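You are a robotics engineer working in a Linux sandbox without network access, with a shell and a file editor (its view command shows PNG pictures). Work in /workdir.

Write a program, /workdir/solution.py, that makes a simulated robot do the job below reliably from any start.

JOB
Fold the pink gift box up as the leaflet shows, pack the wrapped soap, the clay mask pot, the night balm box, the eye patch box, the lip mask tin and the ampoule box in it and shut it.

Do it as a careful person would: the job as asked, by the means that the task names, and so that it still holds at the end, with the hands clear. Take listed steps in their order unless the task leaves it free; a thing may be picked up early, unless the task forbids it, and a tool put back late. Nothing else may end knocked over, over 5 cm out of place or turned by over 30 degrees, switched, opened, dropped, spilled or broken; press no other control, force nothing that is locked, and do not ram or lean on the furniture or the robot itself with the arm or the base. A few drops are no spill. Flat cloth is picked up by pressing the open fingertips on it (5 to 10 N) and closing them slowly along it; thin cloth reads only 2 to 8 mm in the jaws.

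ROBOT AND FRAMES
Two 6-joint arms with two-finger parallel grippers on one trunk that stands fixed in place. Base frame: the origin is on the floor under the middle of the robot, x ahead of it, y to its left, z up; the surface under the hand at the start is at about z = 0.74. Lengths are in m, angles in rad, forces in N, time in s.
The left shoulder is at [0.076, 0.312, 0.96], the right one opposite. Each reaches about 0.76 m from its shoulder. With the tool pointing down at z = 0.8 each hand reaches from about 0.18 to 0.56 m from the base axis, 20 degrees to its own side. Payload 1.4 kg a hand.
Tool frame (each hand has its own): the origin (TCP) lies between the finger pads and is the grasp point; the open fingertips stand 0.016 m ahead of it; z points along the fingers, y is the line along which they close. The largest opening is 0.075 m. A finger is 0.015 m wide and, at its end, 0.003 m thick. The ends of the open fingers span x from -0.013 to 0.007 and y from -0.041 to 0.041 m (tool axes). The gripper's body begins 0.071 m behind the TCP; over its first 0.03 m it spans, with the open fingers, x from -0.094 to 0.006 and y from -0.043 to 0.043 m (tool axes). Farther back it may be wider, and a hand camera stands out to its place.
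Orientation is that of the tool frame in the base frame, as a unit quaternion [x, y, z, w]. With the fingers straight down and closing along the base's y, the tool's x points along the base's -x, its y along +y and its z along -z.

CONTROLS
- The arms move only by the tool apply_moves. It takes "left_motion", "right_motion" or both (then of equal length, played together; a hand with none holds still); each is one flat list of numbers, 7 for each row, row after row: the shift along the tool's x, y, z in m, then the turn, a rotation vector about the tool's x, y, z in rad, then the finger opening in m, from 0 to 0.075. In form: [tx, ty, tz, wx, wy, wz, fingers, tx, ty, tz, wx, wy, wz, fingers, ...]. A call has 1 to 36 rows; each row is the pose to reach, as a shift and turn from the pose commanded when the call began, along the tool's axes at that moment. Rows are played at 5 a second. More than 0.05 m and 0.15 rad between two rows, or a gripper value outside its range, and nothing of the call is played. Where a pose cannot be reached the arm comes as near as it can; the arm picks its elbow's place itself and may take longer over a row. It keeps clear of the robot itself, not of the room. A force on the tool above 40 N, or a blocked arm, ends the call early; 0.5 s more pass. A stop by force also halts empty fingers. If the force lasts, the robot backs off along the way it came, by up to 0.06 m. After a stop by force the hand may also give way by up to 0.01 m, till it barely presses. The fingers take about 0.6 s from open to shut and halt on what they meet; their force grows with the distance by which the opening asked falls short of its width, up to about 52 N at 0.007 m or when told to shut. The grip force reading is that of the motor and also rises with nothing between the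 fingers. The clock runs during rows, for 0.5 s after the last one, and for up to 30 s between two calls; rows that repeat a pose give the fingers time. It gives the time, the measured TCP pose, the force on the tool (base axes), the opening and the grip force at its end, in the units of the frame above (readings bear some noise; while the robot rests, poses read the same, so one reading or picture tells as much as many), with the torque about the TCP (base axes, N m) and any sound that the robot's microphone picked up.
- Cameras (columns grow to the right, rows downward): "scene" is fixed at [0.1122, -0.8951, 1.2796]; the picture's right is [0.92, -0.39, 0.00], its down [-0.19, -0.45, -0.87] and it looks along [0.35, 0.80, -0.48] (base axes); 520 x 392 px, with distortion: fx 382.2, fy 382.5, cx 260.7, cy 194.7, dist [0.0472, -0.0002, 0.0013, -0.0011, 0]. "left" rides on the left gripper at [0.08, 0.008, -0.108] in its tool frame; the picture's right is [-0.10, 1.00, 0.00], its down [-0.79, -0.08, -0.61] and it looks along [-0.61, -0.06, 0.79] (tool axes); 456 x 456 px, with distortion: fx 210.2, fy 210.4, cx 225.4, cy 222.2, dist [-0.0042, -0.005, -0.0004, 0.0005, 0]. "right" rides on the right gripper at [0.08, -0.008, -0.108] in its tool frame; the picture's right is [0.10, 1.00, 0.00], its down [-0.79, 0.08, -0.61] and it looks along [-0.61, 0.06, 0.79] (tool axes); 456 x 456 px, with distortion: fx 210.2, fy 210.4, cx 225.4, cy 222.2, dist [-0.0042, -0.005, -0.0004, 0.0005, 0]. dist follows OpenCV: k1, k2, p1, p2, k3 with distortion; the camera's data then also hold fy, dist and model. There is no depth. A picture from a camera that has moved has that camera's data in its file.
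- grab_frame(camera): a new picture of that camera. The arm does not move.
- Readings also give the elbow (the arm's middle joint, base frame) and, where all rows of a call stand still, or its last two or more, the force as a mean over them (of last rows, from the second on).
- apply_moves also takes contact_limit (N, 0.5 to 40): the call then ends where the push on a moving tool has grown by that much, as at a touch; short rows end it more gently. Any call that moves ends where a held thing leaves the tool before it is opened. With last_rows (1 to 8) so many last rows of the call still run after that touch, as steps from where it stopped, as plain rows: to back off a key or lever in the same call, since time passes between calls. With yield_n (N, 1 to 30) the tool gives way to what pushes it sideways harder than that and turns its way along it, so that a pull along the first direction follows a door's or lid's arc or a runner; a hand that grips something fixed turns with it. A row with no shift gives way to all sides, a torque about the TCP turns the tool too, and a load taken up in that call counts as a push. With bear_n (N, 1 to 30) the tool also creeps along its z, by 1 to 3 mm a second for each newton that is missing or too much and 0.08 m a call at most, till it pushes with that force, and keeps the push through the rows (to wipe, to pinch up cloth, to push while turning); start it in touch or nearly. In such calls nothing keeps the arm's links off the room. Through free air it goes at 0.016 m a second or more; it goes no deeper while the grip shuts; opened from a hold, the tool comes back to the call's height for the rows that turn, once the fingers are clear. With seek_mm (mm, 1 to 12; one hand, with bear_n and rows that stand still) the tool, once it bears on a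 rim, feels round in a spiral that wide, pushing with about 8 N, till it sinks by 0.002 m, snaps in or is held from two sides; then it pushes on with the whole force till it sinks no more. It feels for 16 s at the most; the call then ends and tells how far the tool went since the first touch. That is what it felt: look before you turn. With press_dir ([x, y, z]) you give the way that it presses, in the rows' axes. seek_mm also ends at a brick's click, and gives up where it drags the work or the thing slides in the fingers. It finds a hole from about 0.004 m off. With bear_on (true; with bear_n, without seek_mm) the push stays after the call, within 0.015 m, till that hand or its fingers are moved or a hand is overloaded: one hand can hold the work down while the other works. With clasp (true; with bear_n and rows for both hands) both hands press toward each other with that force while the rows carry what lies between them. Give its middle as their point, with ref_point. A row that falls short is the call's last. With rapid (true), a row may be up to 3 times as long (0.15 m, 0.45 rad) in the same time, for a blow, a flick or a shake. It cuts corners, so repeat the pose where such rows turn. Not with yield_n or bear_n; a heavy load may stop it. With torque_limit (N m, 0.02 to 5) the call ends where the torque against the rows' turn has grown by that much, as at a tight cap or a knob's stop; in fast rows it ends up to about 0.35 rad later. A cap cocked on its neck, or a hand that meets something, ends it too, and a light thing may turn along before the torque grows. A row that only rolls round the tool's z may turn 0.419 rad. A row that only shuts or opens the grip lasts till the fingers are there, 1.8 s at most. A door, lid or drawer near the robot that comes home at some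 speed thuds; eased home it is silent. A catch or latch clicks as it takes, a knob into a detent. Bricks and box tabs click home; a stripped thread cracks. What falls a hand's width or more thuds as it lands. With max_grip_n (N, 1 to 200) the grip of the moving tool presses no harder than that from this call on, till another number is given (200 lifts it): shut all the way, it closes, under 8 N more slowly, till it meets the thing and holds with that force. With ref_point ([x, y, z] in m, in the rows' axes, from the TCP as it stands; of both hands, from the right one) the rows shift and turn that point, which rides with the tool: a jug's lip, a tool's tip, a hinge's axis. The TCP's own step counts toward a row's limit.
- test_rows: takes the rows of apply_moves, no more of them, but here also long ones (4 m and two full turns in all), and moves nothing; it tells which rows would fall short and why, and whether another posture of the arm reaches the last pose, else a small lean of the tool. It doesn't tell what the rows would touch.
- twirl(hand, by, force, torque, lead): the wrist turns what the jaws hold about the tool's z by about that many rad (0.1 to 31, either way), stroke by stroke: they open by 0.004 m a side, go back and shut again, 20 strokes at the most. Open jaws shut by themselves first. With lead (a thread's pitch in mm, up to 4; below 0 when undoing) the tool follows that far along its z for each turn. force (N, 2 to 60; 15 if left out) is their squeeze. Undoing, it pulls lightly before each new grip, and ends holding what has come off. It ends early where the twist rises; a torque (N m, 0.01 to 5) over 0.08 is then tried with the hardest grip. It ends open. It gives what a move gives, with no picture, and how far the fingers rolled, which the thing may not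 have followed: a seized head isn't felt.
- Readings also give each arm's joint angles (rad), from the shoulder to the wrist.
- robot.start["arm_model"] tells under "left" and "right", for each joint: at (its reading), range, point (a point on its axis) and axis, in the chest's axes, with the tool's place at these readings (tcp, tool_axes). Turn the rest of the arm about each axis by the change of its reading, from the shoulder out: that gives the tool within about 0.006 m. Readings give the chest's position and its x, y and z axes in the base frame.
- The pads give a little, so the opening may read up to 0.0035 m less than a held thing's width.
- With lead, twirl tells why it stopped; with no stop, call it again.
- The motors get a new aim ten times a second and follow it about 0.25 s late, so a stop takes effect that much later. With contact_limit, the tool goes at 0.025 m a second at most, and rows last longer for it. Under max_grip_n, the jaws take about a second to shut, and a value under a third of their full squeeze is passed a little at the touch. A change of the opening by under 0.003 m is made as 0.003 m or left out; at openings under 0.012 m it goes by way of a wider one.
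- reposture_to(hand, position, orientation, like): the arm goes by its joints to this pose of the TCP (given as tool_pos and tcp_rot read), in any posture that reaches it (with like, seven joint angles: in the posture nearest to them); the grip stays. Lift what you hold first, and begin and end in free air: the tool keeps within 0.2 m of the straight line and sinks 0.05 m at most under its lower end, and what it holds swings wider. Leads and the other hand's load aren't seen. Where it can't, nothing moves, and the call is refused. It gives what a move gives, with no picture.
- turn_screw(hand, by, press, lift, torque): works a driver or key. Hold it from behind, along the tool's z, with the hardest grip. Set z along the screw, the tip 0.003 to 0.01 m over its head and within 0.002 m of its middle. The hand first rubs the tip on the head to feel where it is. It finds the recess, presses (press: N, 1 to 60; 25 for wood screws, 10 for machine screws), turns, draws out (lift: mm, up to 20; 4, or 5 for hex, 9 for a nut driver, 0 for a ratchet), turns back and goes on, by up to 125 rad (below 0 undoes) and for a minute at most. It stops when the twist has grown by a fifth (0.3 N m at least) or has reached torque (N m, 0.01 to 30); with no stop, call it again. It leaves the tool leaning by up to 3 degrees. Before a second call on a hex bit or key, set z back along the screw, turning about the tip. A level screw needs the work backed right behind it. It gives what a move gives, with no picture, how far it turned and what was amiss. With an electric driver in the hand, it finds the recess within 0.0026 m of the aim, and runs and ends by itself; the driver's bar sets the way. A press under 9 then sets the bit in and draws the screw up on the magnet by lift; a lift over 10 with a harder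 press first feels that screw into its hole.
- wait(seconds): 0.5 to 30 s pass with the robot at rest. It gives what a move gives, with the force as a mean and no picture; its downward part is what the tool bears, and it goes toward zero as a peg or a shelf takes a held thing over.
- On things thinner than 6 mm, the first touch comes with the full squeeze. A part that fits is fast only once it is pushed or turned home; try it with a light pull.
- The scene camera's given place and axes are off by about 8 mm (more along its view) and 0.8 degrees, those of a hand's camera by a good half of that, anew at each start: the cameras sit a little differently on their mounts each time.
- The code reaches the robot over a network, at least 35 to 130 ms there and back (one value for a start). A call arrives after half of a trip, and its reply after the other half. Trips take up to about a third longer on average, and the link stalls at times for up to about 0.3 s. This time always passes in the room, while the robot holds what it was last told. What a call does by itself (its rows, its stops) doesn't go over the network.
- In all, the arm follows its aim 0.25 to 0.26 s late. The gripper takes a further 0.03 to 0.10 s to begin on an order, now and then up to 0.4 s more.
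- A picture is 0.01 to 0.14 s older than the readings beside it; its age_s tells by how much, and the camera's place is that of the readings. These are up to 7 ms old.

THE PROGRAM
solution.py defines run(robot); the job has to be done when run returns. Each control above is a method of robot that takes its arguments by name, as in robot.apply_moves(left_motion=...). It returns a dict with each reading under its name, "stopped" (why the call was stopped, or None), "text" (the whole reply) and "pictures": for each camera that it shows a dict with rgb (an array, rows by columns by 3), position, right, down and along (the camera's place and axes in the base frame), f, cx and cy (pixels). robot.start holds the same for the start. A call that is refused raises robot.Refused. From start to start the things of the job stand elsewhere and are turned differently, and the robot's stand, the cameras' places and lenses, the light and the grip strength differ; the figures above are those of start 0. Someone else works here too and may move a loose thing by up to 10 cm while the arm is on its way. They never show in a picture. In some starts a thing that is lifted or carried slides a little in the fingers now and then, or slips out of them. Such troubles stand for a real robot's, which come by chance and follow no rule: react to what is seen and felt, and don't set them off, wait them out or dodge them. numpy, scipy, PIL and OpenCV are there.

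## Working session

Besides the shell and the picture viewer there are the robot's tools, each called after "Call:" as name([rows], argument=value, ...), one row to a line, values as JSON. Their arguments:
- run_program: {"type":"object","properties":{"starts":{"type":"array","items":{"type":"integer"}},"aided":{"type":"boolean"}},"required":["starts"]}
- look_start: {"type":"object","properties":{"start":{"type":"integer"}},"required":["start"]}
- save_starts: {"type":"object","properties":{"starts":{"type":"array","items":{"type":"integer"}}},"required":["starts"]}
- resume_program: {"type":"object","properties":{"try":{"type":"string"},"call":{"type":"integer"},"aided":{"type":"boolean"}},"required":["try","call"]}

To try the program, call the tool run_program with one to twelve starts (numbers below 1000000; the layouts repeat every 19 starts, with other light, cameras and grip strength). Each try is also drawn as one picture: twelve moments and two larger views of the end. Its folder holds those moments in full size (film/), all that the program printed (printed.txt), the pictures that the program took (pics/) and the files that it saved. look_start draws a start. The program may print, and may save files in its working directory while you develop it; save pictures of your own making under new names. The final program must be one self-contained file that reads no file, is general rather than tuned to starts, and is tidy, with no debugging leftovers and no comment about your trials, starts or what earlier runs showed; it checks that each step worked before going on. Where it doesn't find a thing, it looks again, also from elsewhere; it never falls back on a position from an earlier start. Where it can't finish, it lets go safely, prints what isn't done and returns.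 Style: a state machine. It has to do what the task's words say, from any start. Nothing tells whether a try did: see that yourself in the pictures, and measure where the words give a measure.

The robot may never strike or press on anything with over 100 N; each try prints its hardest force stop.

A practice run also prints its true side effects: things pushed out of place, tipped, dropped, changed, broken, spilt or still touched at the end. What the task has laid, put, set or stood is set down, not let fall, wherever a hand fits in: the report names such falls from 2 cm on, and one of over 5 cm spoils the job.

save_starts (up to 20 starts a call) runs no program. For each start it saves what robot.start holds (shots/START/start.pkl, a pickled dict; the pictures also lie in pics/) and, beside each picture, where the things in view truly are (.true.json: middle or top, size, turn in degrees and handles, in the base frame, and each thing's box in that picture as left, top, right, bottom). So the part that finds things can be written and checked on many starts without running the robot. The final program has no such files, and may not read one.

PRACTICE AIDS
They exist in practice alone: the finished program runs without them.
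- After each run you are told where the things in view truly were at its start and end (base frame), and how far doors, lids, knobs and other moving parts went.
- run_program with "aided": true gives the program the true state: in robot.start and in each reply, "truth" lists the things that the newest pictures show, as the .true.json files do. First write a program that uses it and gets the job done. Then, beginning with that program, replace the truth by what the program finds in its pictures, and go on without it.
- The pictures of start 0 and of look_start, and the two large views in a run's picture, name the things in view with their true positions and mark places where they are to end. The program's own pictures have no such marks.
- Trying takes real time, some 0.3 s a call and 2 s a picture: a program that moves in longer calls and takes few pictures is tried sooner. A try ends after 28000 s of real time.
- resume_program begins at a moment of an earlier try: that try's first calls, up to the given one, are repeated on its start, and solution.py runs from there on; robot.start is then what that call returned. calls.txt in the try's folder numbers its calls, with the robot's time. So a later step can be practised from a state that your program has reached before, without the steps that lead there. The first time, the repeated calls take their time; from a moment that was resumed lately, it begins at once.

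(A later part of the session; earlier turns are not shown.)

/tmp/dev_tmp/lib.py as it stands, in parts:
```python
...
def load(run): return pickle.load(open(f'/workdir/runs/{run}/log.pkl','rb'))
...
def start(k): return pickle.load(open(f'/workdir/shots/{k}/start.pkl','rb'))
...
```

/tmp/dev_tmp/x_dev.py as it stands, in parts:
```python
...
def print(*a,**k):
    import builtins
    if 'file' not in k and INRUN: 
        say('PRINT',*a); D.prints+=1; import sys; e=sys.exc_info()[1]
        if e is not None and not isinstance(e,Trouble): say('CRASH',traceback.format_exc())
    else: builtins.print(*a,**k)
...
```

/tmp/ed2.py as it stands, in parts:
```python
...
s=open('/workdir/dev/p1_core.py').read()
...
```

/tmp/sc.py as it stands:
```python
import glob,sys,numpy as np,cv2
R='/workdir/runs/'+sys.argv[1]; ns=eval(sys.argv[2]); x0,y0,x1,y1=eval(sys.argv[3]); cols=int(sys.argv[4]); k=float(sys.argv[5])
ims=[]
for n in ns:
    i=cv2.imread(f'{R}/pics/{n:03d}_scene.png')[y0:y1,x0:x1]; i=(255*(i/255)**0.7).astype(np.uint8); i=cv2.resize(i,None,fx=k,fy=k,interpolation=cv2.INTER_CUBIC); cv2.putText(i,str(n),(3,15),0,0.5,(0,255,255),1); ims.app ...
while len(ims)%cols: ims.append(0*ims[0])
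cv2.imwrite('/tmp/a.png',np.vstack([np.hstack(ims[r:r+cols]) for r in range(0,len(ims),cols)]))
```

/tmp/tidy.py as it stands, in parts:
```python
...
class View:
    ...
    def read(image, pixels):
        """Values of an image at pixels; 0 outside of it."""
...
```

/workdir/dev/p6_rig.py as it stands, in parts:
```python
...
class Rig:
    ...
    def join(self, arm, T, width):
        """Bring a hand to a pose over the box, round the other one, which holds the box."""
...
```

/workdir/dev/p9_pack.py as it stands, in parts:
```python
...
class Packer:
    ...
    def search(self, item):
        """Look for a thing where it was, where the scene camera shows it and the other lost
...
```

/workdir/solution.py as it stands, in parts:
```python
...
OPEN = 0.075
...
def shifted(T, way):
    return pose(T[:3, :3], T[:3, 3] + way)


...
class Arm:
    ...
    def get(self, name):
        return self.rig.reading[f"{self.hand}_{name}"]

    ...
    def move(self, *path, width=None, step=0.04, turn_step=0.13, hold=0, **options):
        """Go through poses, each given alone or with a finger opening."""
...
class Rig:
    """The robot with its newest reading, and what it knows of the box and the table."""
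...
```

View /tmp/b.png

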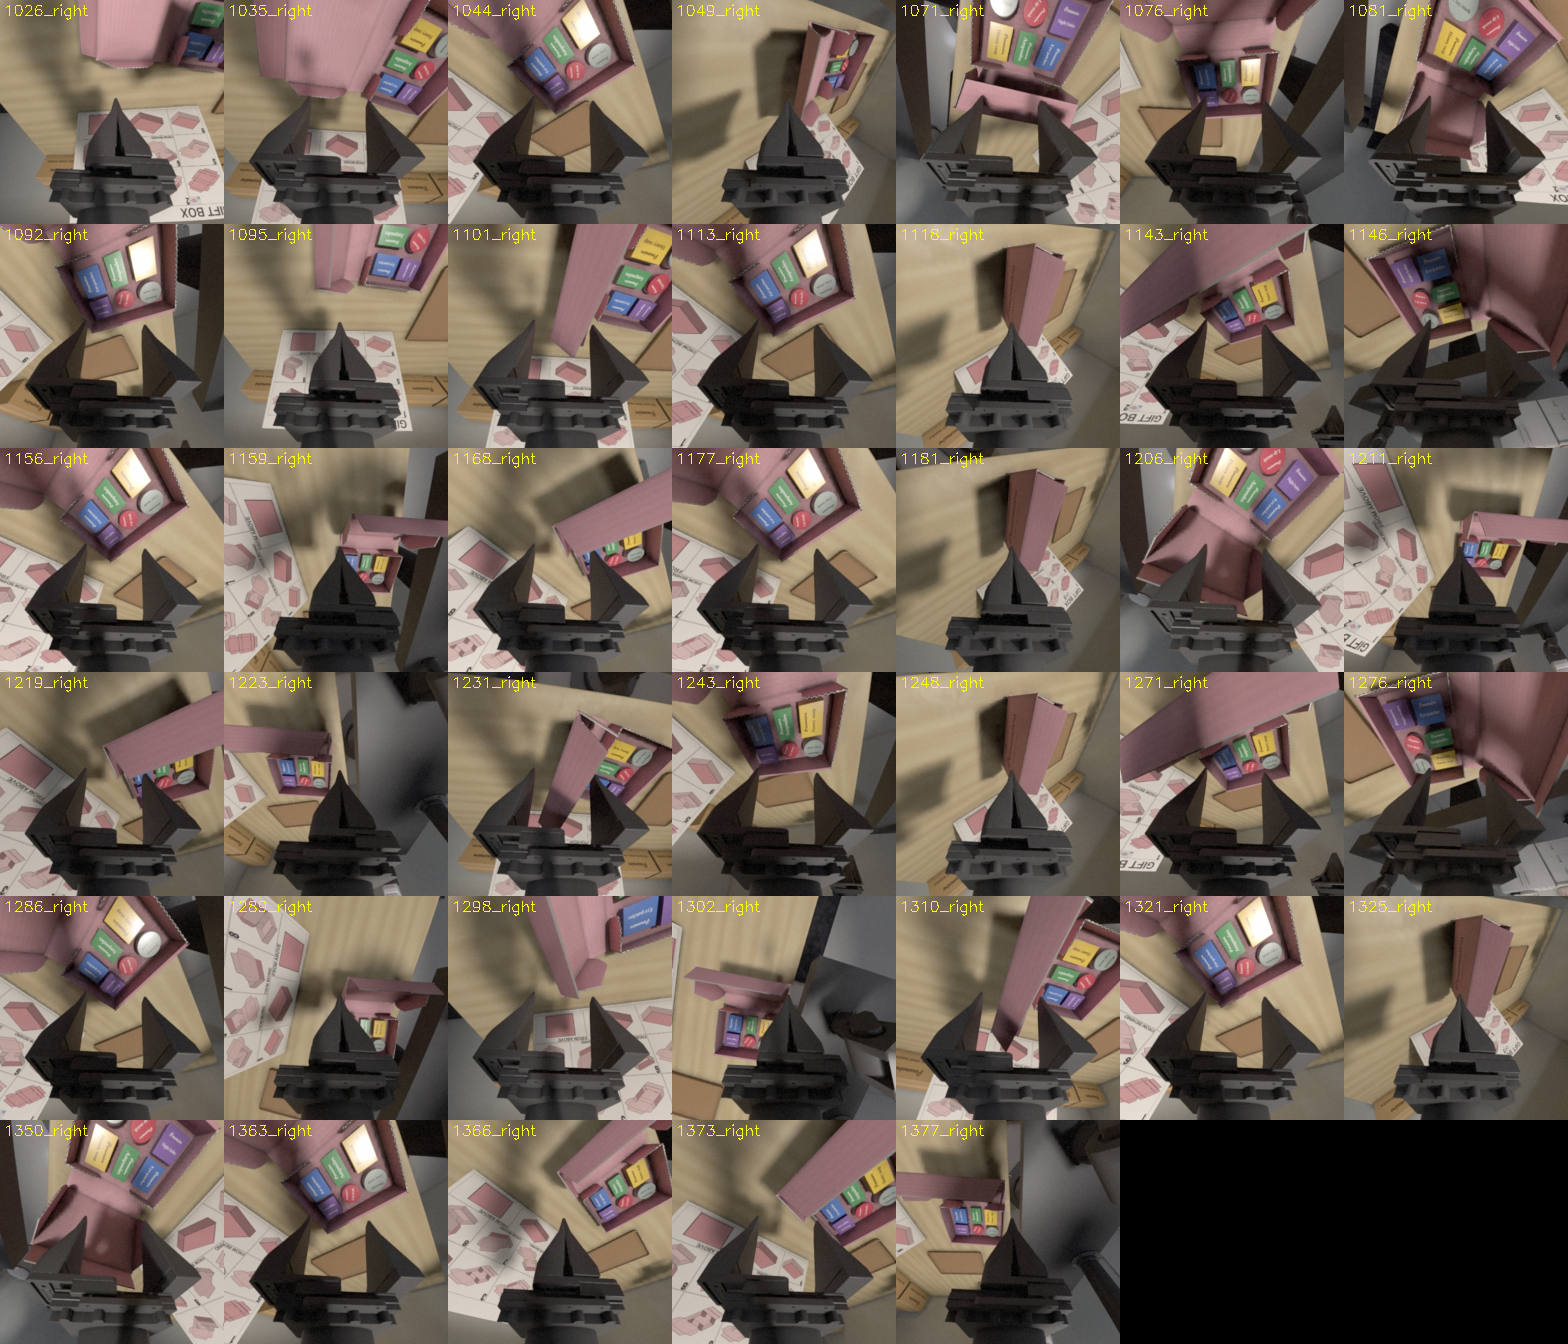

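```bash
cd /workdir; sed -n '995,1150p' runs/086_start82/calls.txt | awk '{printf "%s:%s%s ", $1,$2,($4=="grab_frame"?"g":"")}' ; echo; grep -v -E "grab_frame|apply_moves$" runs/086_start82/calls.txt | head; python3 /tmp/sc.py 086_start82 "[1027,1036,1050,1072,1096,1102,1119,1144,1160,1169,1182,1207]" "(100,90,360,330)" 4 1.5
```

```text
995:1506.9 996:1507.7 997:1512.0 998:1513.7 999:1513.8g 1000:1513.8g 1001:1518.5 1002:1520.1 1003:1523.9 1004:1525.9 1005:1527.0 1006:1528.0 1007:1530.4 1008:1530.4g 1009:1530.5g 1010:1531.4 1011:1534.5 1012:1535.5 1013:1535.5g 1014:1535.6g 1015:1538.1 1016:1540.5 1017:1541.4 1018:1542.3 1019:1543.7 1020:1544.6 1021:1552.4 1022:1554.5 1023:1556.0 1024:1557.7 1025:1558.9 1026:1560.0 1027:1560.1 1028:1561.0 1029:1563.0 1030:1563.0 1031:1564.0 1032:1564.7 1033:1567.3 1034:1571.9 1035:1571.9g 1036:1572.0g 1037:1576.0 1038:1581.4 1039:1582.4 1040:1582.4g 1041:1582.5g 1042:1586.5 1043:1592.0 1044:1593.0 1045:1593.0g 1046:1593.1g 1047:1600.7 1048:1602.3 1049:1603.2 1050:1607.1 1051:1609.4 1052:1610.4 1053:1611.5 1054:1612.5 1055:1614.5 1056:1614.5g 1057:1614.5g 1058:1617.9 1059:1617.9g 1060:1618.0g 1061:1619.7 1062:1623.0 1063:1624.0 1064:1625.9 1065:1626.0g 1066:1626.0g 1067:1627.3 1068:1631.6 1069:1632.8 1070:1634.3 1071:1635.3 1072:1639.1 1073:1641.3 1074:1642.4 1075:1643.4 1076:1645.5 1077:1645.6g 1078:1645.6g 1079:1647.0 1080:1649.9 1081:1651.0 1082:1651.0g 1083:1651.1g 1084:1654.3 1085:1656.7 1086:1657.6 1087:1658.6 1088:1659.9 1089:1666.9 1090:1668.2 1091:1669.3 1092:1670.5 1093:1670.5 1094:1671.6 1095:1671.6 1096:1672.5 1097:1672.6 1098:1673.5 1099:1674.9 1100:1676.6 1101:1677.4 1102:1678.2 1103:1681.7 1104:1682.5 1105:1684.8 1106:1686.0 1107:1686.0g 1108:1686.1g 1109:1692.9 1110:1692.9g 1111:1693.0g 1112:1698.9 1113:1700.4 1114:1704.3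 1115:1706.8 1116:1707.8 1117:1708.9 1118:1709.9 1119:1712.5 1120:1712.5g 1121:1712.5g 1122:1715.7 1123:1715.7g 1124:1715.8g 1125:1717.5 1126:1718.5 1127:1721.8 1128:1722.8 1129:1723.5 1130:1725.3 1131:1726.4 1132:1726.5g 1133:1726.5g 1134:1728.7 1135:1730.2 1136:1734.1 1137:1735.6 1138:1736.8 1139:1737.7 1140:1740.3 1141:1740.3g 1142:1740.4g 1143:1741.8 1144:1744.8 1145:1744.8g 1146:1744.9g 1147:1748.6 1148:1750.9 1149:1752.0 1150:1753.2 
512 837.8 s test_rows
514 838.8 s test_rows
516 839.7 s test_rows
518 840.7 s test_rows
520 841.7 s test_rows
522 842.7 s test_rows
781 1192.5 s test_rows
783 1193.5 s test_rows
1027 1560.1 s test_rows
1030 1563.0 s test_rows
```

View /tmp/a.png

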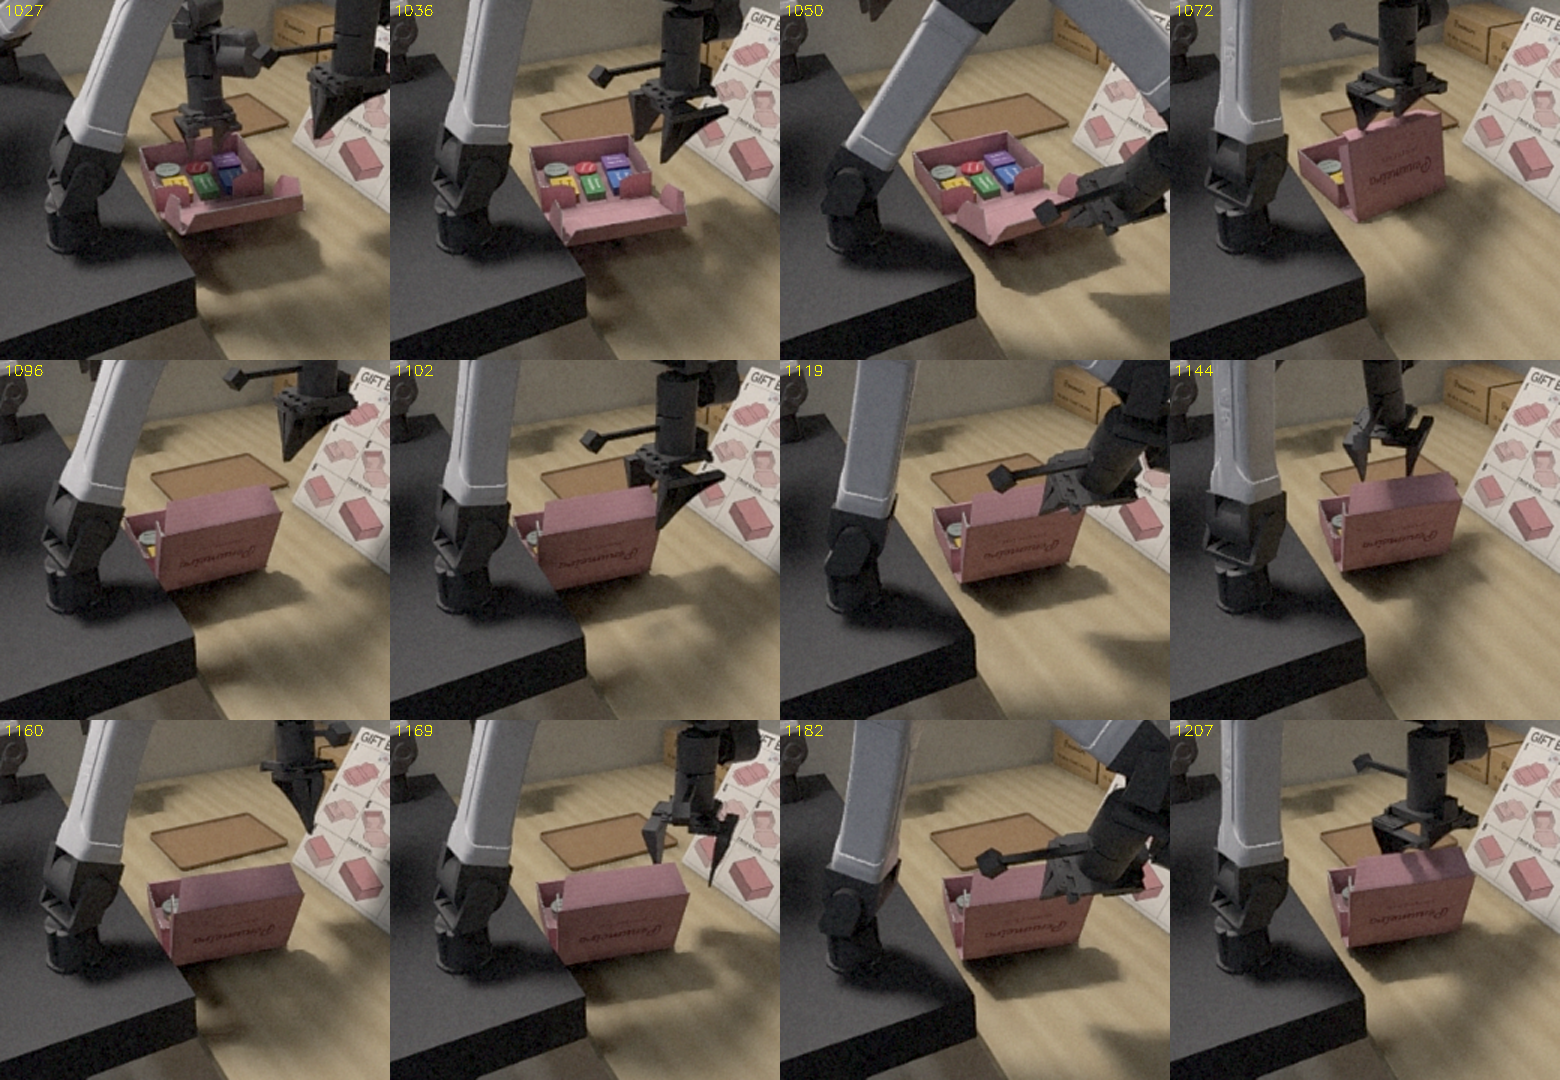

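```bash
cd /workdir; cat dev/p[1-9]*_*.py - > solution.py <<'EOF'

def run(robot):
    def tell(r):
        for t in r.get('truth') or []:
            if 'pink' in t['name'] and 'inside' not in t['name']: print(t['name'][13:],t['centre'],t.get('now'),t.get('yaw') if t['name']=='pink gift box' else '',t.get('tilt') if t['name']=='pink gift box' else '')
    for k in ('left_tool_pos','right_tool_pos','left_force','right_force','right_gripper_width'): print(k,robot.start[k])
    for c in ('scene','left','right'):
        print('--',c); tell(robot.grab_frame(camera=c))
    rig=Rig(robot); a=rig.left
    a.move(shifted(a.goal,[0,0.04,0.0])); a.move(shifted(a.goal,[0,0.03,0.05]),width=OPEN); 
    print('-- left again'); tell(robot.grab_frame(camera='left'))
    a.move(shifted(a.goal,[0.06,0.0,0.0])); tell(robot.grab_frame(camera='left'))
EOF
```

```text
(no output)
```

Call:
resume_program(try="086_start82", call=1022, aided=true)

```text
start 82: the program ran to its end; ended at 1558 s after 8 calls; force stops 1, the hardest at 46 N; side effects: gift tray was pushed out of place; gift box lid is still touched; gift tray is still touched; picture: runs/088_start82/film.png
truly, at the start (base frame, m): pink gift box middle [0.356, -0.243, 0.741], turned -179.0 degrees; wrapped soap middle [0.463, 0.184, 0.755], turned -93.0 degrees; pink gift box inside top [0.356, -0.244, 0.742], turned -179.0 degrees; clay mask pot middle [0.465, 0.095, 0.755], turned -76.0 degrees; night balm box middle [0.545, 0.097, 0.755], turned -94.0 degrees; eye patch box middle [0.383, 0.182, 0.754], turned -84.0 degrees; lip mask tin middle [0.385, 0.092, 0.753], turned -97.0 degrees; ampoule box middle [0.543, 0.187, 0.753], turned -85.0 degrees; pink gift box inner wall middle [0.355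, -0.086, 0.741], turned to -0.0 degrees (shut 90.0, open 0.0); pink gift box right front ear middle [0.233, -0.143, 0.741], turned to -0.0 degrees (shut 90.0, open 0.0); pink gift box wall top middle [0.355, -0.114, 0.741], turned to -0.0 degrees (shut 90.0, open 0.0); pink gift box front wall middle [0.355, -0.142, 0.741], turned to -0.0 degrees (shut 90.0, open 0.0); pink gift box right side middle [0.234, -0.244, 0.741], turned to 0.0 degrees (shut 90.0, open 0.0); pink gift box left front ear middle [0.477, -0.14, 0.741], turned to -0.0 degrees (shut 90.0, open 0.0); pink gift box left side middle [0.478, -0.242, 0.741], turned to 0.0 degrees (shut 90.0, open 0.0); goods tray middle [0.464, 0.14, 0.747], turned -88.0 degrees
truly, at the end (base frame, m): pink gift box middle [0.32, -0.053, 0.741], turned 180.0 degrees; wrapped soap middle [0.268, -0.081, 0.753], turned -89.0 degrees; clay mask pot middle [0.265, -0.023, 0.753], turned -2.0 degrees; eye patch box middle [0.373, -0.082, 0.752], turned -93.0 degrees; ampoule box middle [0.319, -0.085, 0.751], turned -90.0 degrees; pink gift box back wall middle [0.32, -0.127, 0.767], turned to 90.8 degrees (shut 90.0, open 0.0); pink gift box lid middle [0.32, -0.084, 0.85], turned to 35.9 degrees (shut 90.0, open 0.0); pink gift box left back ear middle [0.388, -0.119, 0.766], turned to 102.2 degrees (shut 90.0, open 0.0); pink gift box right back ear middle [0.251, -0.119, 0.767], turned to 101.9 degrees (shut 90.0, open 0.0); pink gift box wall top middle [0.32, 0.02, 0.793], turned to 88.7 degrees (shut 90.0, open 0.0); pink gift box front wall middle [0.32, 0.022, 0.767], turned to 89.5 degrees (shut 90.0, open 0.0); pink gift box inner wall middle [0.32, 0.017, 0.768], turned to 90.5 degrees (shut 90.0, open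 0.0); pink gift box left lid wing middle [0.413, -0.066, 0.841], turned to 86.8 degrees (shut 90.0, open 0.0); pink gift box right lid wing middle [0.23, -0.066, 0.841], turned to 98.8 degrees (shut 90.0, open 0.0); pink gift box left side middle [0.415, -0.053, 0.767], turned to 91.4 degrees (shut 90.0, open 0.0); pink gift box right side middle [0.224, -0.052, 0.767], turned to 89.5 degrees (shut 90.0, open 0.0)
truly, parts that move: pink gift box inner wall turns from 90 (shut) to 0 (open) degrees: -0 at the start, -0 to 156.4 on the way, 90.5 at the end; pink gift box right front ear turns from 90 (shut) to 0 (open) degrees: -0 at the start, -44.3 to 146.3 on the way, 90 at the end; pink gift box wall top turns from 90 (shut) to 0 (open) degrees: -0 at the start, -1.2 to 90.6 on the way, 88.7 at the end; pink gift box front wall turns from 90 (shut) to 0 (open) degrees: -0 at the start, -1.1 to 91 on the way, 89.5 at the end; pink gift box right side turns from 90 (shut) to 0 (open) degrees: 0 at the start, 0 to 158.1 on the way, 89.5 at the end; pink gift box left front ear turns from 90 (shut) to 0 (open) degrees: -0 at the start, -22.3 to 145.6 on the way, 90 at the end; pink gift box left side turns from 90 (shut) to 0 (open) degrees: 0 at the start, 0 to 150.9 on the way, 91.4 at the end; pink gift box back wall turns from 90 (shut) to 0 (open) degrees: -0 at the start, -1 to 90.8 on the way, 90.8 at the end
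left_tool_pos [0.33, 0.0272, 0.778]
right_tool_pos [0.3214, -0.1449, 0.8203]
left_force [0.7, 5.3, 4.0]
right_force [-1.8, -14.5, 15.0]
right_gripper_width 0.0747
-- scene
 [0.32, -0.059, 0.741] None 179.0 0
 wall top [0.321, 0.013, 0.793] 88.8  
 front wall [0.321, 0.015, 0.767] 90.5  
 inner wall [0.321, 0.01, 0.767] 90.4  
 back wall [0.319, -0.133, 0.767] 90.8  
 left front ear [0.387, 0.013, 0.766] 90.0  
 lid [0.32, -0.09, 0.85] 36.4  
 right front ear [0.254, 0.014, 0.767] 90.0  
 left back ear [0.387, -0.128, 0.766] 98.9  
-- left
 [0.32, -0.059, 0.741] None 179.0 0
 wall top [0.321, 0.013, 0.793] 88.8  
 front wall [0.321, 0.015, 0.767] 90.5  
 inner wall [0.321, 0.01, 0.767] 90.4  
 back wall [0.319, -0.133, 0.767] 90.8  
 left front ear [0.387, 0.013, 0.766] 90.0  
 lid [0.32, -0.09, 0.85] 36.3  
 right front ear [0.254, 0.014, 0.767] 90.0  
 left back ear [0.387, -0.127, 0.766] 99.9  
-- right
 [0.32, -0.059, 0.741] None 179.0 0
 wall top [0.321, 0.013, 0.793] 88.8  
 front wall [0.321, 0.015, 0.767] 90.5  
 inner wall [0.321, 0.01, 0.767] 90.4  
 back wall [0.319, -0.133, 0.767] 90.8  
 lid [0.32, -0.09, 0.85] 36.3  
 left back ear [0.387, -0.127, 0.766] 100.8  
 right back ear [0.251, -0.126, 0.767] 99.9  
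 left lid wing [0.413, -0.073, 0.84] 87.1  
 right lid wing [0.23, -0.071, 0.841] 98.8  
-- left again
 back wall [0.32, -0.127, 0.767] 90.8  
 lid [0.32, -0.084, 0.85] 35.9  
 wall top [0.32, 0.02, 0.793] 88.7  
 front wall [0.32, 0.022, 0.767] 89.5  
 inner wall [0.32, 0.017, 0.768] 90.5  
 left back ear [0.388, -0.119, 0.766] 102.2  
 right back ear [0.251, -0.119, 0.767] 101.9  
 left lid wing [0.413, -0.066, 0.841] 86.8  
 right lid wing [0.23, -0.066, 0.841] 98.8  
 left side [0.415, -0.053, 0.767] 91.4  
 right side [0.223, -0.052, 0.767] 89.5  
 lid flap [0.32, -0.02, 0.91] 45.3  
 [0.32, -0.053, 0.741] None 180.0 0
 back wall [0.32, -0.127, 0.767] 90.8  
 lid [0.32, -0.084, 0.85] 35.9  
 left back ear [0.388, -0.119, 0.766] 102.2  
 right back ear [0.251, -0.119, 0.767] 101.9  
 wall top [0.32, 0.02, 0.793] 88.7  
 front wall [0.32, 0.022, 0.767] 89.5  
 inner wall [0.32, 0.017, 0.768] 90.5  
 left lid wing [0.413, -0.066, 0.841] 86.8  
 right lid wing [0.23, -0.066, 0.841] 98.8  
 left side [0.415, -0.053, 0.767] 91.4  
 right side [0.224, -0.052, 0.767] 89.5
```

```bash
cd /workdir; cp bak_081/solution_tidy.py solution.py; ls runs/088_start82 runs/088_start82/film runs/088_start82/pics | head -60 | tr '\n' ' '; grep -rl "gift tray" --include=*.md --include=*.txt --include=*.json . 2>/dev/null | head; python3 - <<'EOF'
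import json,glob
for f in glob.glob('/workdir/shots/6/pics/*scene*.true.json'):
    d=json.load(open(f)); d=d if isinstance(d,list) else d.get('things',d)
    print([t['name'] for t in d])
EOF
```

```text
runs/088_start82: calls.txt film film.png pics printed.txt solution.py  runs/088_start82/film: 00_0s.png 01_52s.png 02_97s.png 03_161s.png 04_255s.png 05_401s.png 06_553s.png 07_757s.png 08_930s.png 09_1144s.png 10_1336s.png 11_1558s.png  runs/088_start82/pics: 1087_scene.json 1087_scene.png 1088_left.json 1088_left.png 1089_right.json 1089_right.png 1092_left.json 1092_left.png 1094_left.json 1094_left.png ['pink gift box', 'wrapped soap', 'pink gift box inside', 'clay mask pot', 'night balm box', 'eye patch box', 'lip mask tin', 'ampoule box', 'pink gift box right front ear', 'pink gift box inner wall', 'pink gift box wall top', 'pink gift box front wall', 'pink gift box right side', 'pink gift box left front ear', 'pink gift box right back ear', 'pink gift box left side']
```

View /workdir/runs/088_start82/film.png

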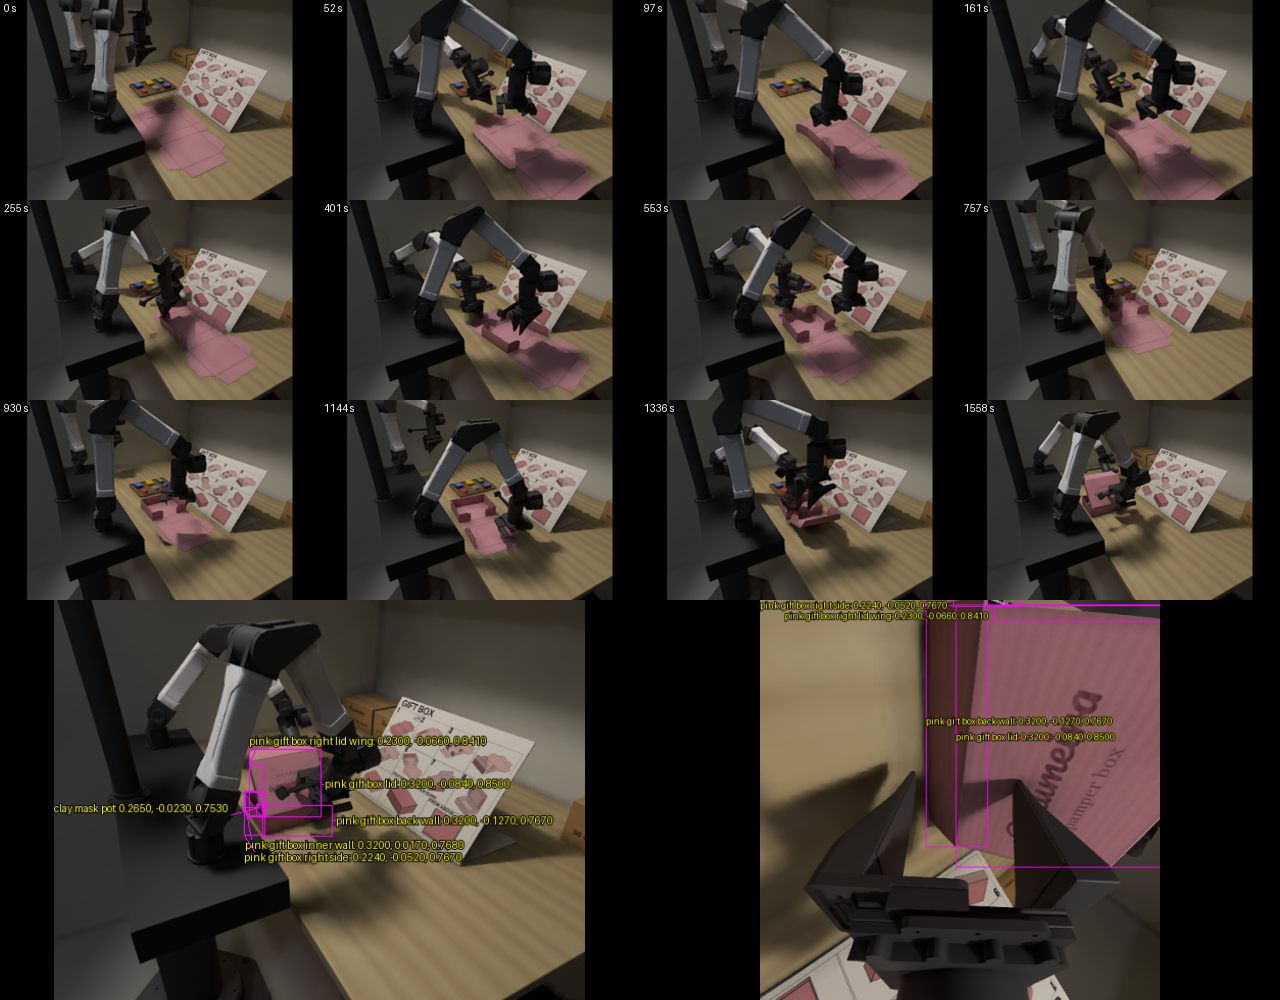

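```bash
cd /workdir; cat > /tmp/taps.py <<'EOF'
import glob,re,sys
for d in sorted(glob.glob('/workdir/runs/07[6-9]_*')+glob.glob('/workdir/runs/080_*')+glob.glob('/workdir/runs/087_*')+glob.glob('/workdir/runs/089_*')):
    try: L=open(d+'/log.txt').read().split('\n')
    except: continue
    cur={'nw':None,'fw':None}; o={'nw':[],'fw':[]}; act=None
    for l in L:
        m=re.search(r"STROKE (\w+) \['(near|far) wing'\]",l)
        if m and not act: act=[m[1],m[2][0]+'w',cur[m[2][0]+'w'],0]
        for k,v in re.findall(r' (nw|fw)=(-?\d+)',l):
            cur[k]=int(v)
            if act and act[1]==k: act[3]=max(act[3],int(v))
        if ' LOOK ' in l or ' GLANCE ' in l:
            est=dict((k,(int(a),int(b),q)) for k,a,b,q in re.findall(r' (nw|fw) (-?\d+)/(-?\d+)(\??)',l))
            for k in est:
                if not est[k][2]: cur[k]=est[k][1]
            if act and ' LOOK ' in l:
                if act[0] in('Tap','Clamp') and act[1] in est: o[act[1]].append('%s%s>%d>%d%s(%d)'%(act[0][0],act[2],act[3],est[act[1]][1],est[act[1]][2],est[act[1]][0]))
                act=None
        if 'STROKE Shut' in l and not (o['nw'] and o['nw'][-1][0]=='S'):
            for k in o: o[k].append('S%s'%cur[k])
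    if o['nw'] or o['fw']: print(d.split('/')[-1].replace('_start',' '),'N',' '.join(o['nw']),'| F',' '.join(o['fw']))
EOF
python3 /tmp/taps.py
```

```text
077 0 N C63>141>79(81) C79>163>91(94) S90 | F C70>110>70(70) C70>172>95(97) S95
077 1 N C64>172>92(95) S92 | F C70>172>94(96) S91
077 10 N C70>172>95(98) | F C71>172>94(96)
077 11 N C70>172>94(97) S94 | F C70>172>94(97) S92
077 12 N C63>125>73(74) C73>150>83(85) C83>172>95(98) S92 | F C70>172>94(97) S93
077 13 N C69>172>94(97) S94 | F C70>172>94(98) S92
077 2 N C70>143>80(83) C80>172>95(98) S95 | F C70>172>95(97) S92
077 3 N C64>95>66(68) C66>148>83(84) C83>161>91(93) S91 | F C69>172>94(98) S90
077 5 N C70>156>87(91) C87>172>97(107) S89 | F C70>172>95(98) S92
077 6 N C70>172>93(95) S92 | F C70>172>94(97) S88
077 8 N C70>172>94(98) S94 | F C70>172>95(100) S92
077 9 N C63>146>83(84) C83>172>96(98) S89 | F C70>172>94(98) S91
078 21 N C69>153>86(89) C86>172>96(99) S90 | F C70>132>77(77) C77>172>94(97) S92
078 22 N C70>172>94(97) S93 | F C70>172>94(97) S90
078 23 N C63>118>73(76) C73>110>74(77) C74>162>89(94) S89 | F C69>172>94(96) S92
078 26 N C64>172>92(94) S91 | F C71>172>94(98) S92
078 27 N C64>146>82(85) C82>172>95(99) S95 | F C71>172>94(97) S94
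078 30 N C64>98>65(66) C65>100>66(67) C66>92>66(68) C66>85>66(68) C66>94>66(68) C66>92>66(67) C66>100>67(67) C67>99>68(69) C68>94>68(69) C68>100>69(71) C69>95>69(71) C69>116>73(74) C73>125>75(76) C75>124>76(78) C76>138>78(81) C78>172>94(98) | F C68>90>68(68) C68>90>68(68) C68>90>68(68) C68>88>68(69) C68>89>68(69) C68>93>68(68) C68>93>69(69) C69>92>73(74) C73>96>73(73) C73>96>75(76) C75>157>89(92)
078 31 N C70>152>85(89) C85>172>95(98) S94 | F C70>172>95(97) S87
078 33 N C69>140>79(82) C79>155>88(91) S88 | F C71>172>94(97) S92
078 34 N C63>99>68(69) C68>150>84(86) C84>172>95(98) S92 | F C70>172>94(97) S86
078 35 N C69>172>95(98) S89 | F C71>172>95(98) S91
078 36 N C70>172>94(97) S94 | F C70>156>88(90) C85>114>88(88) S88
078 37 N C70>172>93(96) S92 | F C70>172>95(98) S91
079 38 N C63>142>79(81) C79>172>94(97) S94 | F C71>172>93(96) S91
079 39 N C70>103>73(76) C73>97>73(76) C73>142>81(84) C81>169>95(99) S95 | F C70>172>93(93) S87
079 40 N C64>138>78(81) C78>143>82(85) C82>164>93(96) S92 | F C71>172>93(96) S90
079 43 N C69>172>94(98) S94 | F C70>172>94(98) S92
079 44 N C70>105>70(71) C70>137>78(80) C78>167>92(95) S92 | F C71>109>71(72) C71>105>75(76) C75>172>94(96) S87
079 45 N C69>172>94(97) S94 | F C70>172>95(98) S91
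079 46 N C69>172>93(96) S93 | F C71>172>94(96) S92
079 47 N C64>97>68(69) C68>145>81(82) C81>152>88(89) C88>172>96(100) S95 | F C71>172>95(97) S92
079 48 N C70>102>72(75) C72>172>93(97) S93 | F C71>172>94(96) S92
079 49 N C69>172>94(97) S94 | F C70>172>95(98) S88
079 51 N C64>143>81(82) C81>172>96(98) S95 | F C71>172>94(97) S89
079 53 N C64>117>72(73) C72>122>76(77) C76>172>94(96) | F C72>97>74(75) C74>172>94(97)
080 39 N C64>138>77(81) C77>123>78(82) C78>154>87(91) C87>172>97(100) T96>97>97(98) S97 | F C71>141>80(83) C80>172>95(98) T95>95>95(97) S95
080 44 N C70>158>87(90) C87>172>97(100) T93>97>97(100) S97 | F C70>172>95(97) T94>95>95(97) S95
080 49 N C69>172>94(97) T94>94>94(95) S94 | F C70>172>95(98) T95>95>95(97) S95
080 53 N C64>98>68(69) C68>146>82(83) C82>172>94(97) C94>163>94(98) T94>95>95(96) S95 | F C71>97>72(73) C72>141>81(82) C81>172>96(99) T95>96>96(98) S96
080 54 N C70>172>94(97) C94>172>99(99) T99>99>99(101) S99 | F C70>172>94(97) T94>94>94(96) S94
080 55 N C64>98>67(68) C67>140>78(79) C78>161>90(93) C90>172>98(101) T86>98>98(99) S98 T97>97>97(105) | F C71>146>83(85) C83>172>96(98) T96>96>96(97) S96
080 56 N C70>167>91(95) C91>172>98(102) T98>98>98(102) S98 | F C70>172>95(98) T95>95>95(99) S95
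080 57 N C64>100>68(69) C68>85>74(74) C74>143>82(84) C82>172>95(102) T95>95>95(96) S95 | F C71>172>94(97) T94>94>94(96) S94
080 58 N C69>172>94(97) T92>94>94(95) S94 | F C70>162>90(93) C90>172>98(102) T98>98>98(101) S98
080 59 N C69>96>70(72) C70>172>94(97) T94>94>94(96) S94 | F C71>172>94(96) T94>95>95(96) S94
080 61 N C68>172>94(97) C94>172>99(105) T99>99>99(101) S99 | F C70>157>88(91) C88>172>97(101) T96>97>97(100) S97
080 65 N C70>172>94(97) T94>94>94(97) S94 | F C70>172>94(97) T94>94>94(105) S94
087 78 N C69>154>87(90) C87>156>90(93) C90>144>90(93) C90>146>90(93) S90 | F C70>172>94(96) S94
087 80 N C64>143>82(85) C82>172>96(99) T84>96>96(99) S96 | F C70>172>95(98) S95
```

```bash
cd /workdir; sed -n '1,135p' dev/p7_fold.py | sed -n '1,125p'; sed -n '/^class Pinch/,/^class Scoop/p' dev/p7_fold.py
```

```text
# ---------------------------------------------------------------- strokes

PAD = 0.003                             # thickness of a fingertip
SQUEEZE = 10.0                          # N with which it holds the edge
PRESS = 19.0                            # N with which the claw stands on the card
PULL = 5.0                              # N with which it draws the edge towards the crease


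def raised(box, name):
    """The angle at which a panel's edge stands over its crease."""
    return math.degrees(box.folds[name] + (box.folds["top"] if name == "inner" else 0))


def edge_crease(box, name, aside):
    """A panel's crease, at the place where a hand takes its edge: between ears or wings, that is
    a little aside, to make room for the palm."""
    return Crease(box, name, aside if name in ("inner", "flap")
                  else -0.015 * PANELS[name].axis[1] * ("wing" in name))


def kinds_of(leans, pitches):
    """Ways to hold a hand at a crease and what speaks against them: its side, lean and pitch."""
    return {(side, lean, pitch): 0.2 * abs(lean - leans[0]) + 0.1 * abs(pitch)
            for side in (1, -1) for lean in leans for pitch in pitches}


class Stroke:
    """A hand's work on the box. hover gives the pose and the opening from which it begins, poses
    its farthest poses, and play does it. Afterwards the box is looked at from over the watched
    point, where each group of outcomes lists the ways that some creases may stand."""
    footing = [(0.0, 0.0, 0.0)]         # points that have to be over the table
    elbow = 0.0
    stay = 0.0                          # what speaks against moving the box for it
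    watched, outcomes = (0.0, 0.0), ()

    def expect(self, name, low, high):
        """The stroke leaves a crease between two angles."""
        panel = PANELS[name]
        self.watched = panel.hinge[:2] * [0.33, 0.85]
        self.outcomes = [choices(3.0, **{name: (low, high)})]


def perform(rig, plan, kinds, pins=None, aids=None, arms=None):
    """Make the best of some kinds of a stroke that plan gives for a box and a kind. Meanwhile the
    other hand holds the box down by one of the pins, and helps by one of the aids, if any are
    given. It tells whether there was room for that."""
    if not kinds:
        return False
    strokes = {kind: plan(rig.model, *kind) for kind in kinds}
    ways = [Way(arm, stroke.poses(), kinds[kind], kind=kind, elbow=stroke.elbow)
            for kind, stroke in strokes.items() for arm in arms or rig.arms.values()]
    groups, stroke = [group for group in (pins, aids) if group is not None], strokes[ways[0].kind]
    deed = (type(stroke).__name__, *stroke.outcomes[0][0])
    unrest = max(rig.tries[deed] - 1, 0)
    for way in itertools.chain(ways, *groups):          # what keeps failing is tried in other ways
        way.cost += min(2 * unrest, 8) * rig.dice.random()
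    team = rig.station(ways, groups, stroke.footing, 1.5 * unrest - stroke.stay)
    rig.tries[deed] += 2                                # a stroke that breaks off counts double
    if not team:
        return False
    way, *helps = team
    arm, stroke = way.arm, plan(rig.box, *way.kind)
    rig.unseen = arm, stroke
    if pins:
        rig.pin(helps[0], 15.0)
        rig.join(arm, *stroke.hover())
    else:
        rig.clear_for(arm, rig.place @ way.poses)
        rig.reach(arm, *stroke.hover())
    rig.glance(arm)
    plan(rig.box, *way.kind).play(arm, *helps[1 if pins else 0:])
    if pins:
        rig.unpin(helps[0])
    rig.tries[deed] -= 1
    return True


class Claw(Stroke):
    """The hand as a claw for a panel that lies flat: one fingertip stands on the card inside the
    crease, and the other takes the panel's edge by friction and brings it up as the hand rolls."""

    def __init__(self, box, name, side, pitch, roll, elbow):
        self.crease = edge_crease(box, name, side * (0.025 + 0.001 * pitch))
        self.side, self.pitch, self.roll, self.elbow = side, pitch, roll, elbow
        self.inset, self.flat = OPEN - self.crease.length - 0.009, raised(box, name) < 5
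        self.footing = [self.crease.at(-0.03, 0), self.crease.at(self.crease.length + 0.015, 0)]
        self.rims = box.rims(*[panel for panel in PANELS if {name, panel} <= {*lineage(panel)}
                               or panel in lineage(name)])
        self.expect(name, 0, raised(box, name) + 40)

    def sole(self, width, share):
        """A point between the inner fingertip (share 0) and the outer one (1), tool frame."""
        return np.array([0.0015 - 0.0055 * np.sign(self.pitch),
                         self.side * (width / 2 + PAD) * (1 - 2 * share), 0.016])

    def pose(self, roll, width=OPEN, share=0.0, place=None):
        if place is None:
            place = self.crease.at(-self.inset - PAD, 0)
        return tool_at(place, self.crease.grip(90 + roll, self.side, self.pitch),
                       self.sole(width, share))

    def hover(self):
        return shifted(self.pose(0), 0.07 * UP), OPEN

    def poses(self):
        return [self.pose(0), self.hover()[0], self.pose(self.roll, 0.06)]

    def fits(self, roll):
        """Whether the hand keeps clear of the other panels."""
        return not touches([self.pose(0), self.pose(roll, 0.06)], 0.07, self.rims, 0.005)

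    def press(self, arm, rolls, share, opening=None, force=PRESS, pull=0.0, **options):
        """Roll about the point that the hand stands on, wherever that has got to."""
        now = arm.get("gripper_width")
        place = carry(arm.tool(), self.sole(now, share))
        arm.move(*[arm.pressing(self.pose(roll, opening or now, share, place), place,
                                force * UP + pull * min(roll / 25, 1) * (self.crease.out + 0.5 * UP))
                   for roll in rolls], turn_step=0.149, **options)
        arm.keep(None, force)

    def bite(self, arm):
        """Close till the fingers stall on the edge."""
        for over in (-0.002, -0.006, -0.01):
class Pinch(Stroke):
    """The hand holds a panel by its faces, over its edge, and swings it about the crease."""
    LIFT = 0.005                        # the crease is held a little off the table

    def __init__(self, box, name, side, pitch, last):
        self.crease, self.angle = edge_crease(box, name, 0.0), raised(box, name)
        self.side, self.pitch, self.last = side, pitch, last
        self.first = float(np.clip(52 + self.angle, 55, max(self.angle, 80)))
        edge = self.crease.at(self.crease.length, self.angle)
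        room = (edge[2] - TABLE - 0.003) / self.crease.way(self.first)[2]
        self.depth = min(room - 0.006 * abs(math.sin(math.radians(pitch))), 0.02)
        self.footing = [self.crease.at(-0.02, 0)]
        self.expect(name, 0, 100)

    def pose(self, angle, lift=0.0, aside=0.0):
        """With the panel's edge between the fingers, at an angle of the panel."""
        R = self.crease.grip(max(angle, self.first), self.side, self.pitch)
        edge = self.crease.at(self.crease.length, angle) + lift * UP
        return tool_at(edge - self.depth * self.crease.way(max(angle, self.first))
                       + aside * R[:, 1] * self.side, R)

    def approach(self):
        """Over the edge and round it, with the outer finger just clear of it."""
        T = self.pose(self.angle, aside=0.008)
        ends = carry(T, [[x, y, TIP[2]] for x in (-0.004, 0.007) for y in (-0.025, 0.025)])
        T = shifted(T, UP * max(TABLE + 0.003 - ends[:, 2].min(), 0.0))
        return [shifted(T, 0.075 * UP), shifted(T, 0.015 * UP - 0.012 * T[:3, 2]), T]

    def hover(self):
        return self.approach()[0], 0.044

    def poses(self):
        return self.approach() + [self.pose(a, self.LIFT)
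                                  for a in np.linspace(self.first, self.last, 5)]

    def play(self, arm):
        _, near, T = self.approach()
        arm.move(near, hold=1)
        arm.settle()
        arm.move(T, step=0.01)
        arm.move((self.pose(self.angle), 0.018), step=0.004)
        arm.move(width=0, hold=2, max_grip_n=12)
        angles = np.linspace(self.angle, self.last, int(abs(self.last - self.angle) / 8) + 2)
        arm.move(*[self.pose(a, self.LIFT * min(k / 3, 1)) for k, a in enumerate(angles)][1:],
                 hold=2, max_grip_n=35)
        rest = max(0.53 * self.last + 3, self.first)
        arm.move(*[self.pose(a, 0.5 * self.LIFT) for a in np.linspace(self.last, rest, 8)[1:]])
        arm.move(width=0.04, hold=1, max_grip_n=200)
        arm.move(shifted(arm.goal, 0.04 * self.crease.way(rest)))


def swing_up(rig, name, *lasts):
    """Pinch a panel whose edge is off the table and fold it to the first of some angles that
    there is room for."""
    return perform(rig, lambda box, *kind: Pinch(box, name, *kind),
                   {(side, pitch, last): 0.2 * abs(pitch) + 5 * k for k, last in enumerate(lasts)
                    for side in (1, -1) for pitch in (0, 15, -15, 28, -28)}, arms=[rig.right])


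class Clamp(Stroke):
    """One fingertip stands on the card behind a panel that is up, and the other one lays the
    panel down flat towards it."""
    RADIUS = 0.03                       # of the place where the outer fingertip pushes

    def __init__(self, box, name, side, pitch):
        self.crease, self.side, self.pitch = edge_crease(box, name, 0.0), side, pitch
        self.inset = self.crease.length + 0.007
        self.place = self.crease.at(-self.inset - PAD, 0)
        self.footing = [self.place]
        self.expect(name, 20, 110)

    def pose(self, roll, width, place):
        sole = [0.0015 - 0.0055 * np.sign(self.pitch), self.side * (width / 2 + PAD), TIP[2]]
        return tool_at(place, self.crease.grip(90 + roll, self.side, self.pitch), sole), width

    def at(self, angle, place):
        """With the outer fingertip on the panel at an angle of it."""
        out, up, _ = self.RADIUS * heading(angle) + [self.inset, 0, 0]
        return self.pose(math.degrees(math.atan2(up, out)), math.hypot(out, up), place)

    def poses(self):
        T = self.pose(7, OPEN, self.place)[0]
        return [shifted(T, 0.014 * self.crease.out + z * UP) for z in (0.08, 0.011)] + [T] + [
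            self.at(angle, self.place)[0] for angle in (90, 125, 180)]

    def hover(self):
        return self.poses()[0], OPEN

    def play(self, arm):
        over, beside, T = self.poses()[:3]
        arm.move(beside, step=0.025)
        arm.bear(T, self.place, 10.0)
        place = self.place + (arm.tool()[2, 3] - T[2, 3]) * UP
        rows = [self.pose(20, OPEN, place)] + [self.at(a, place) for a in range(60, 186, 8)]
        path = [(arm.pressing(T, place, 10 * UP), width) for T, width in rows]
        arm.move(*path, hold=4, max_grip_n=200)
        arm.move(*path[::-1])
        arm.lift_off()
        arm.move(over)


def clamp_down(rig, name):
    return perform(rig, lambda box, *kind: Clamp(box, name, *kind),
                   {(side, pitch): 0.1 * abs(pitch) for side in (1, -1)
                    for pitch in (0, 12, -12, 24, -24)}, arms=[rig.right])


class Scoop(Stroke):
```

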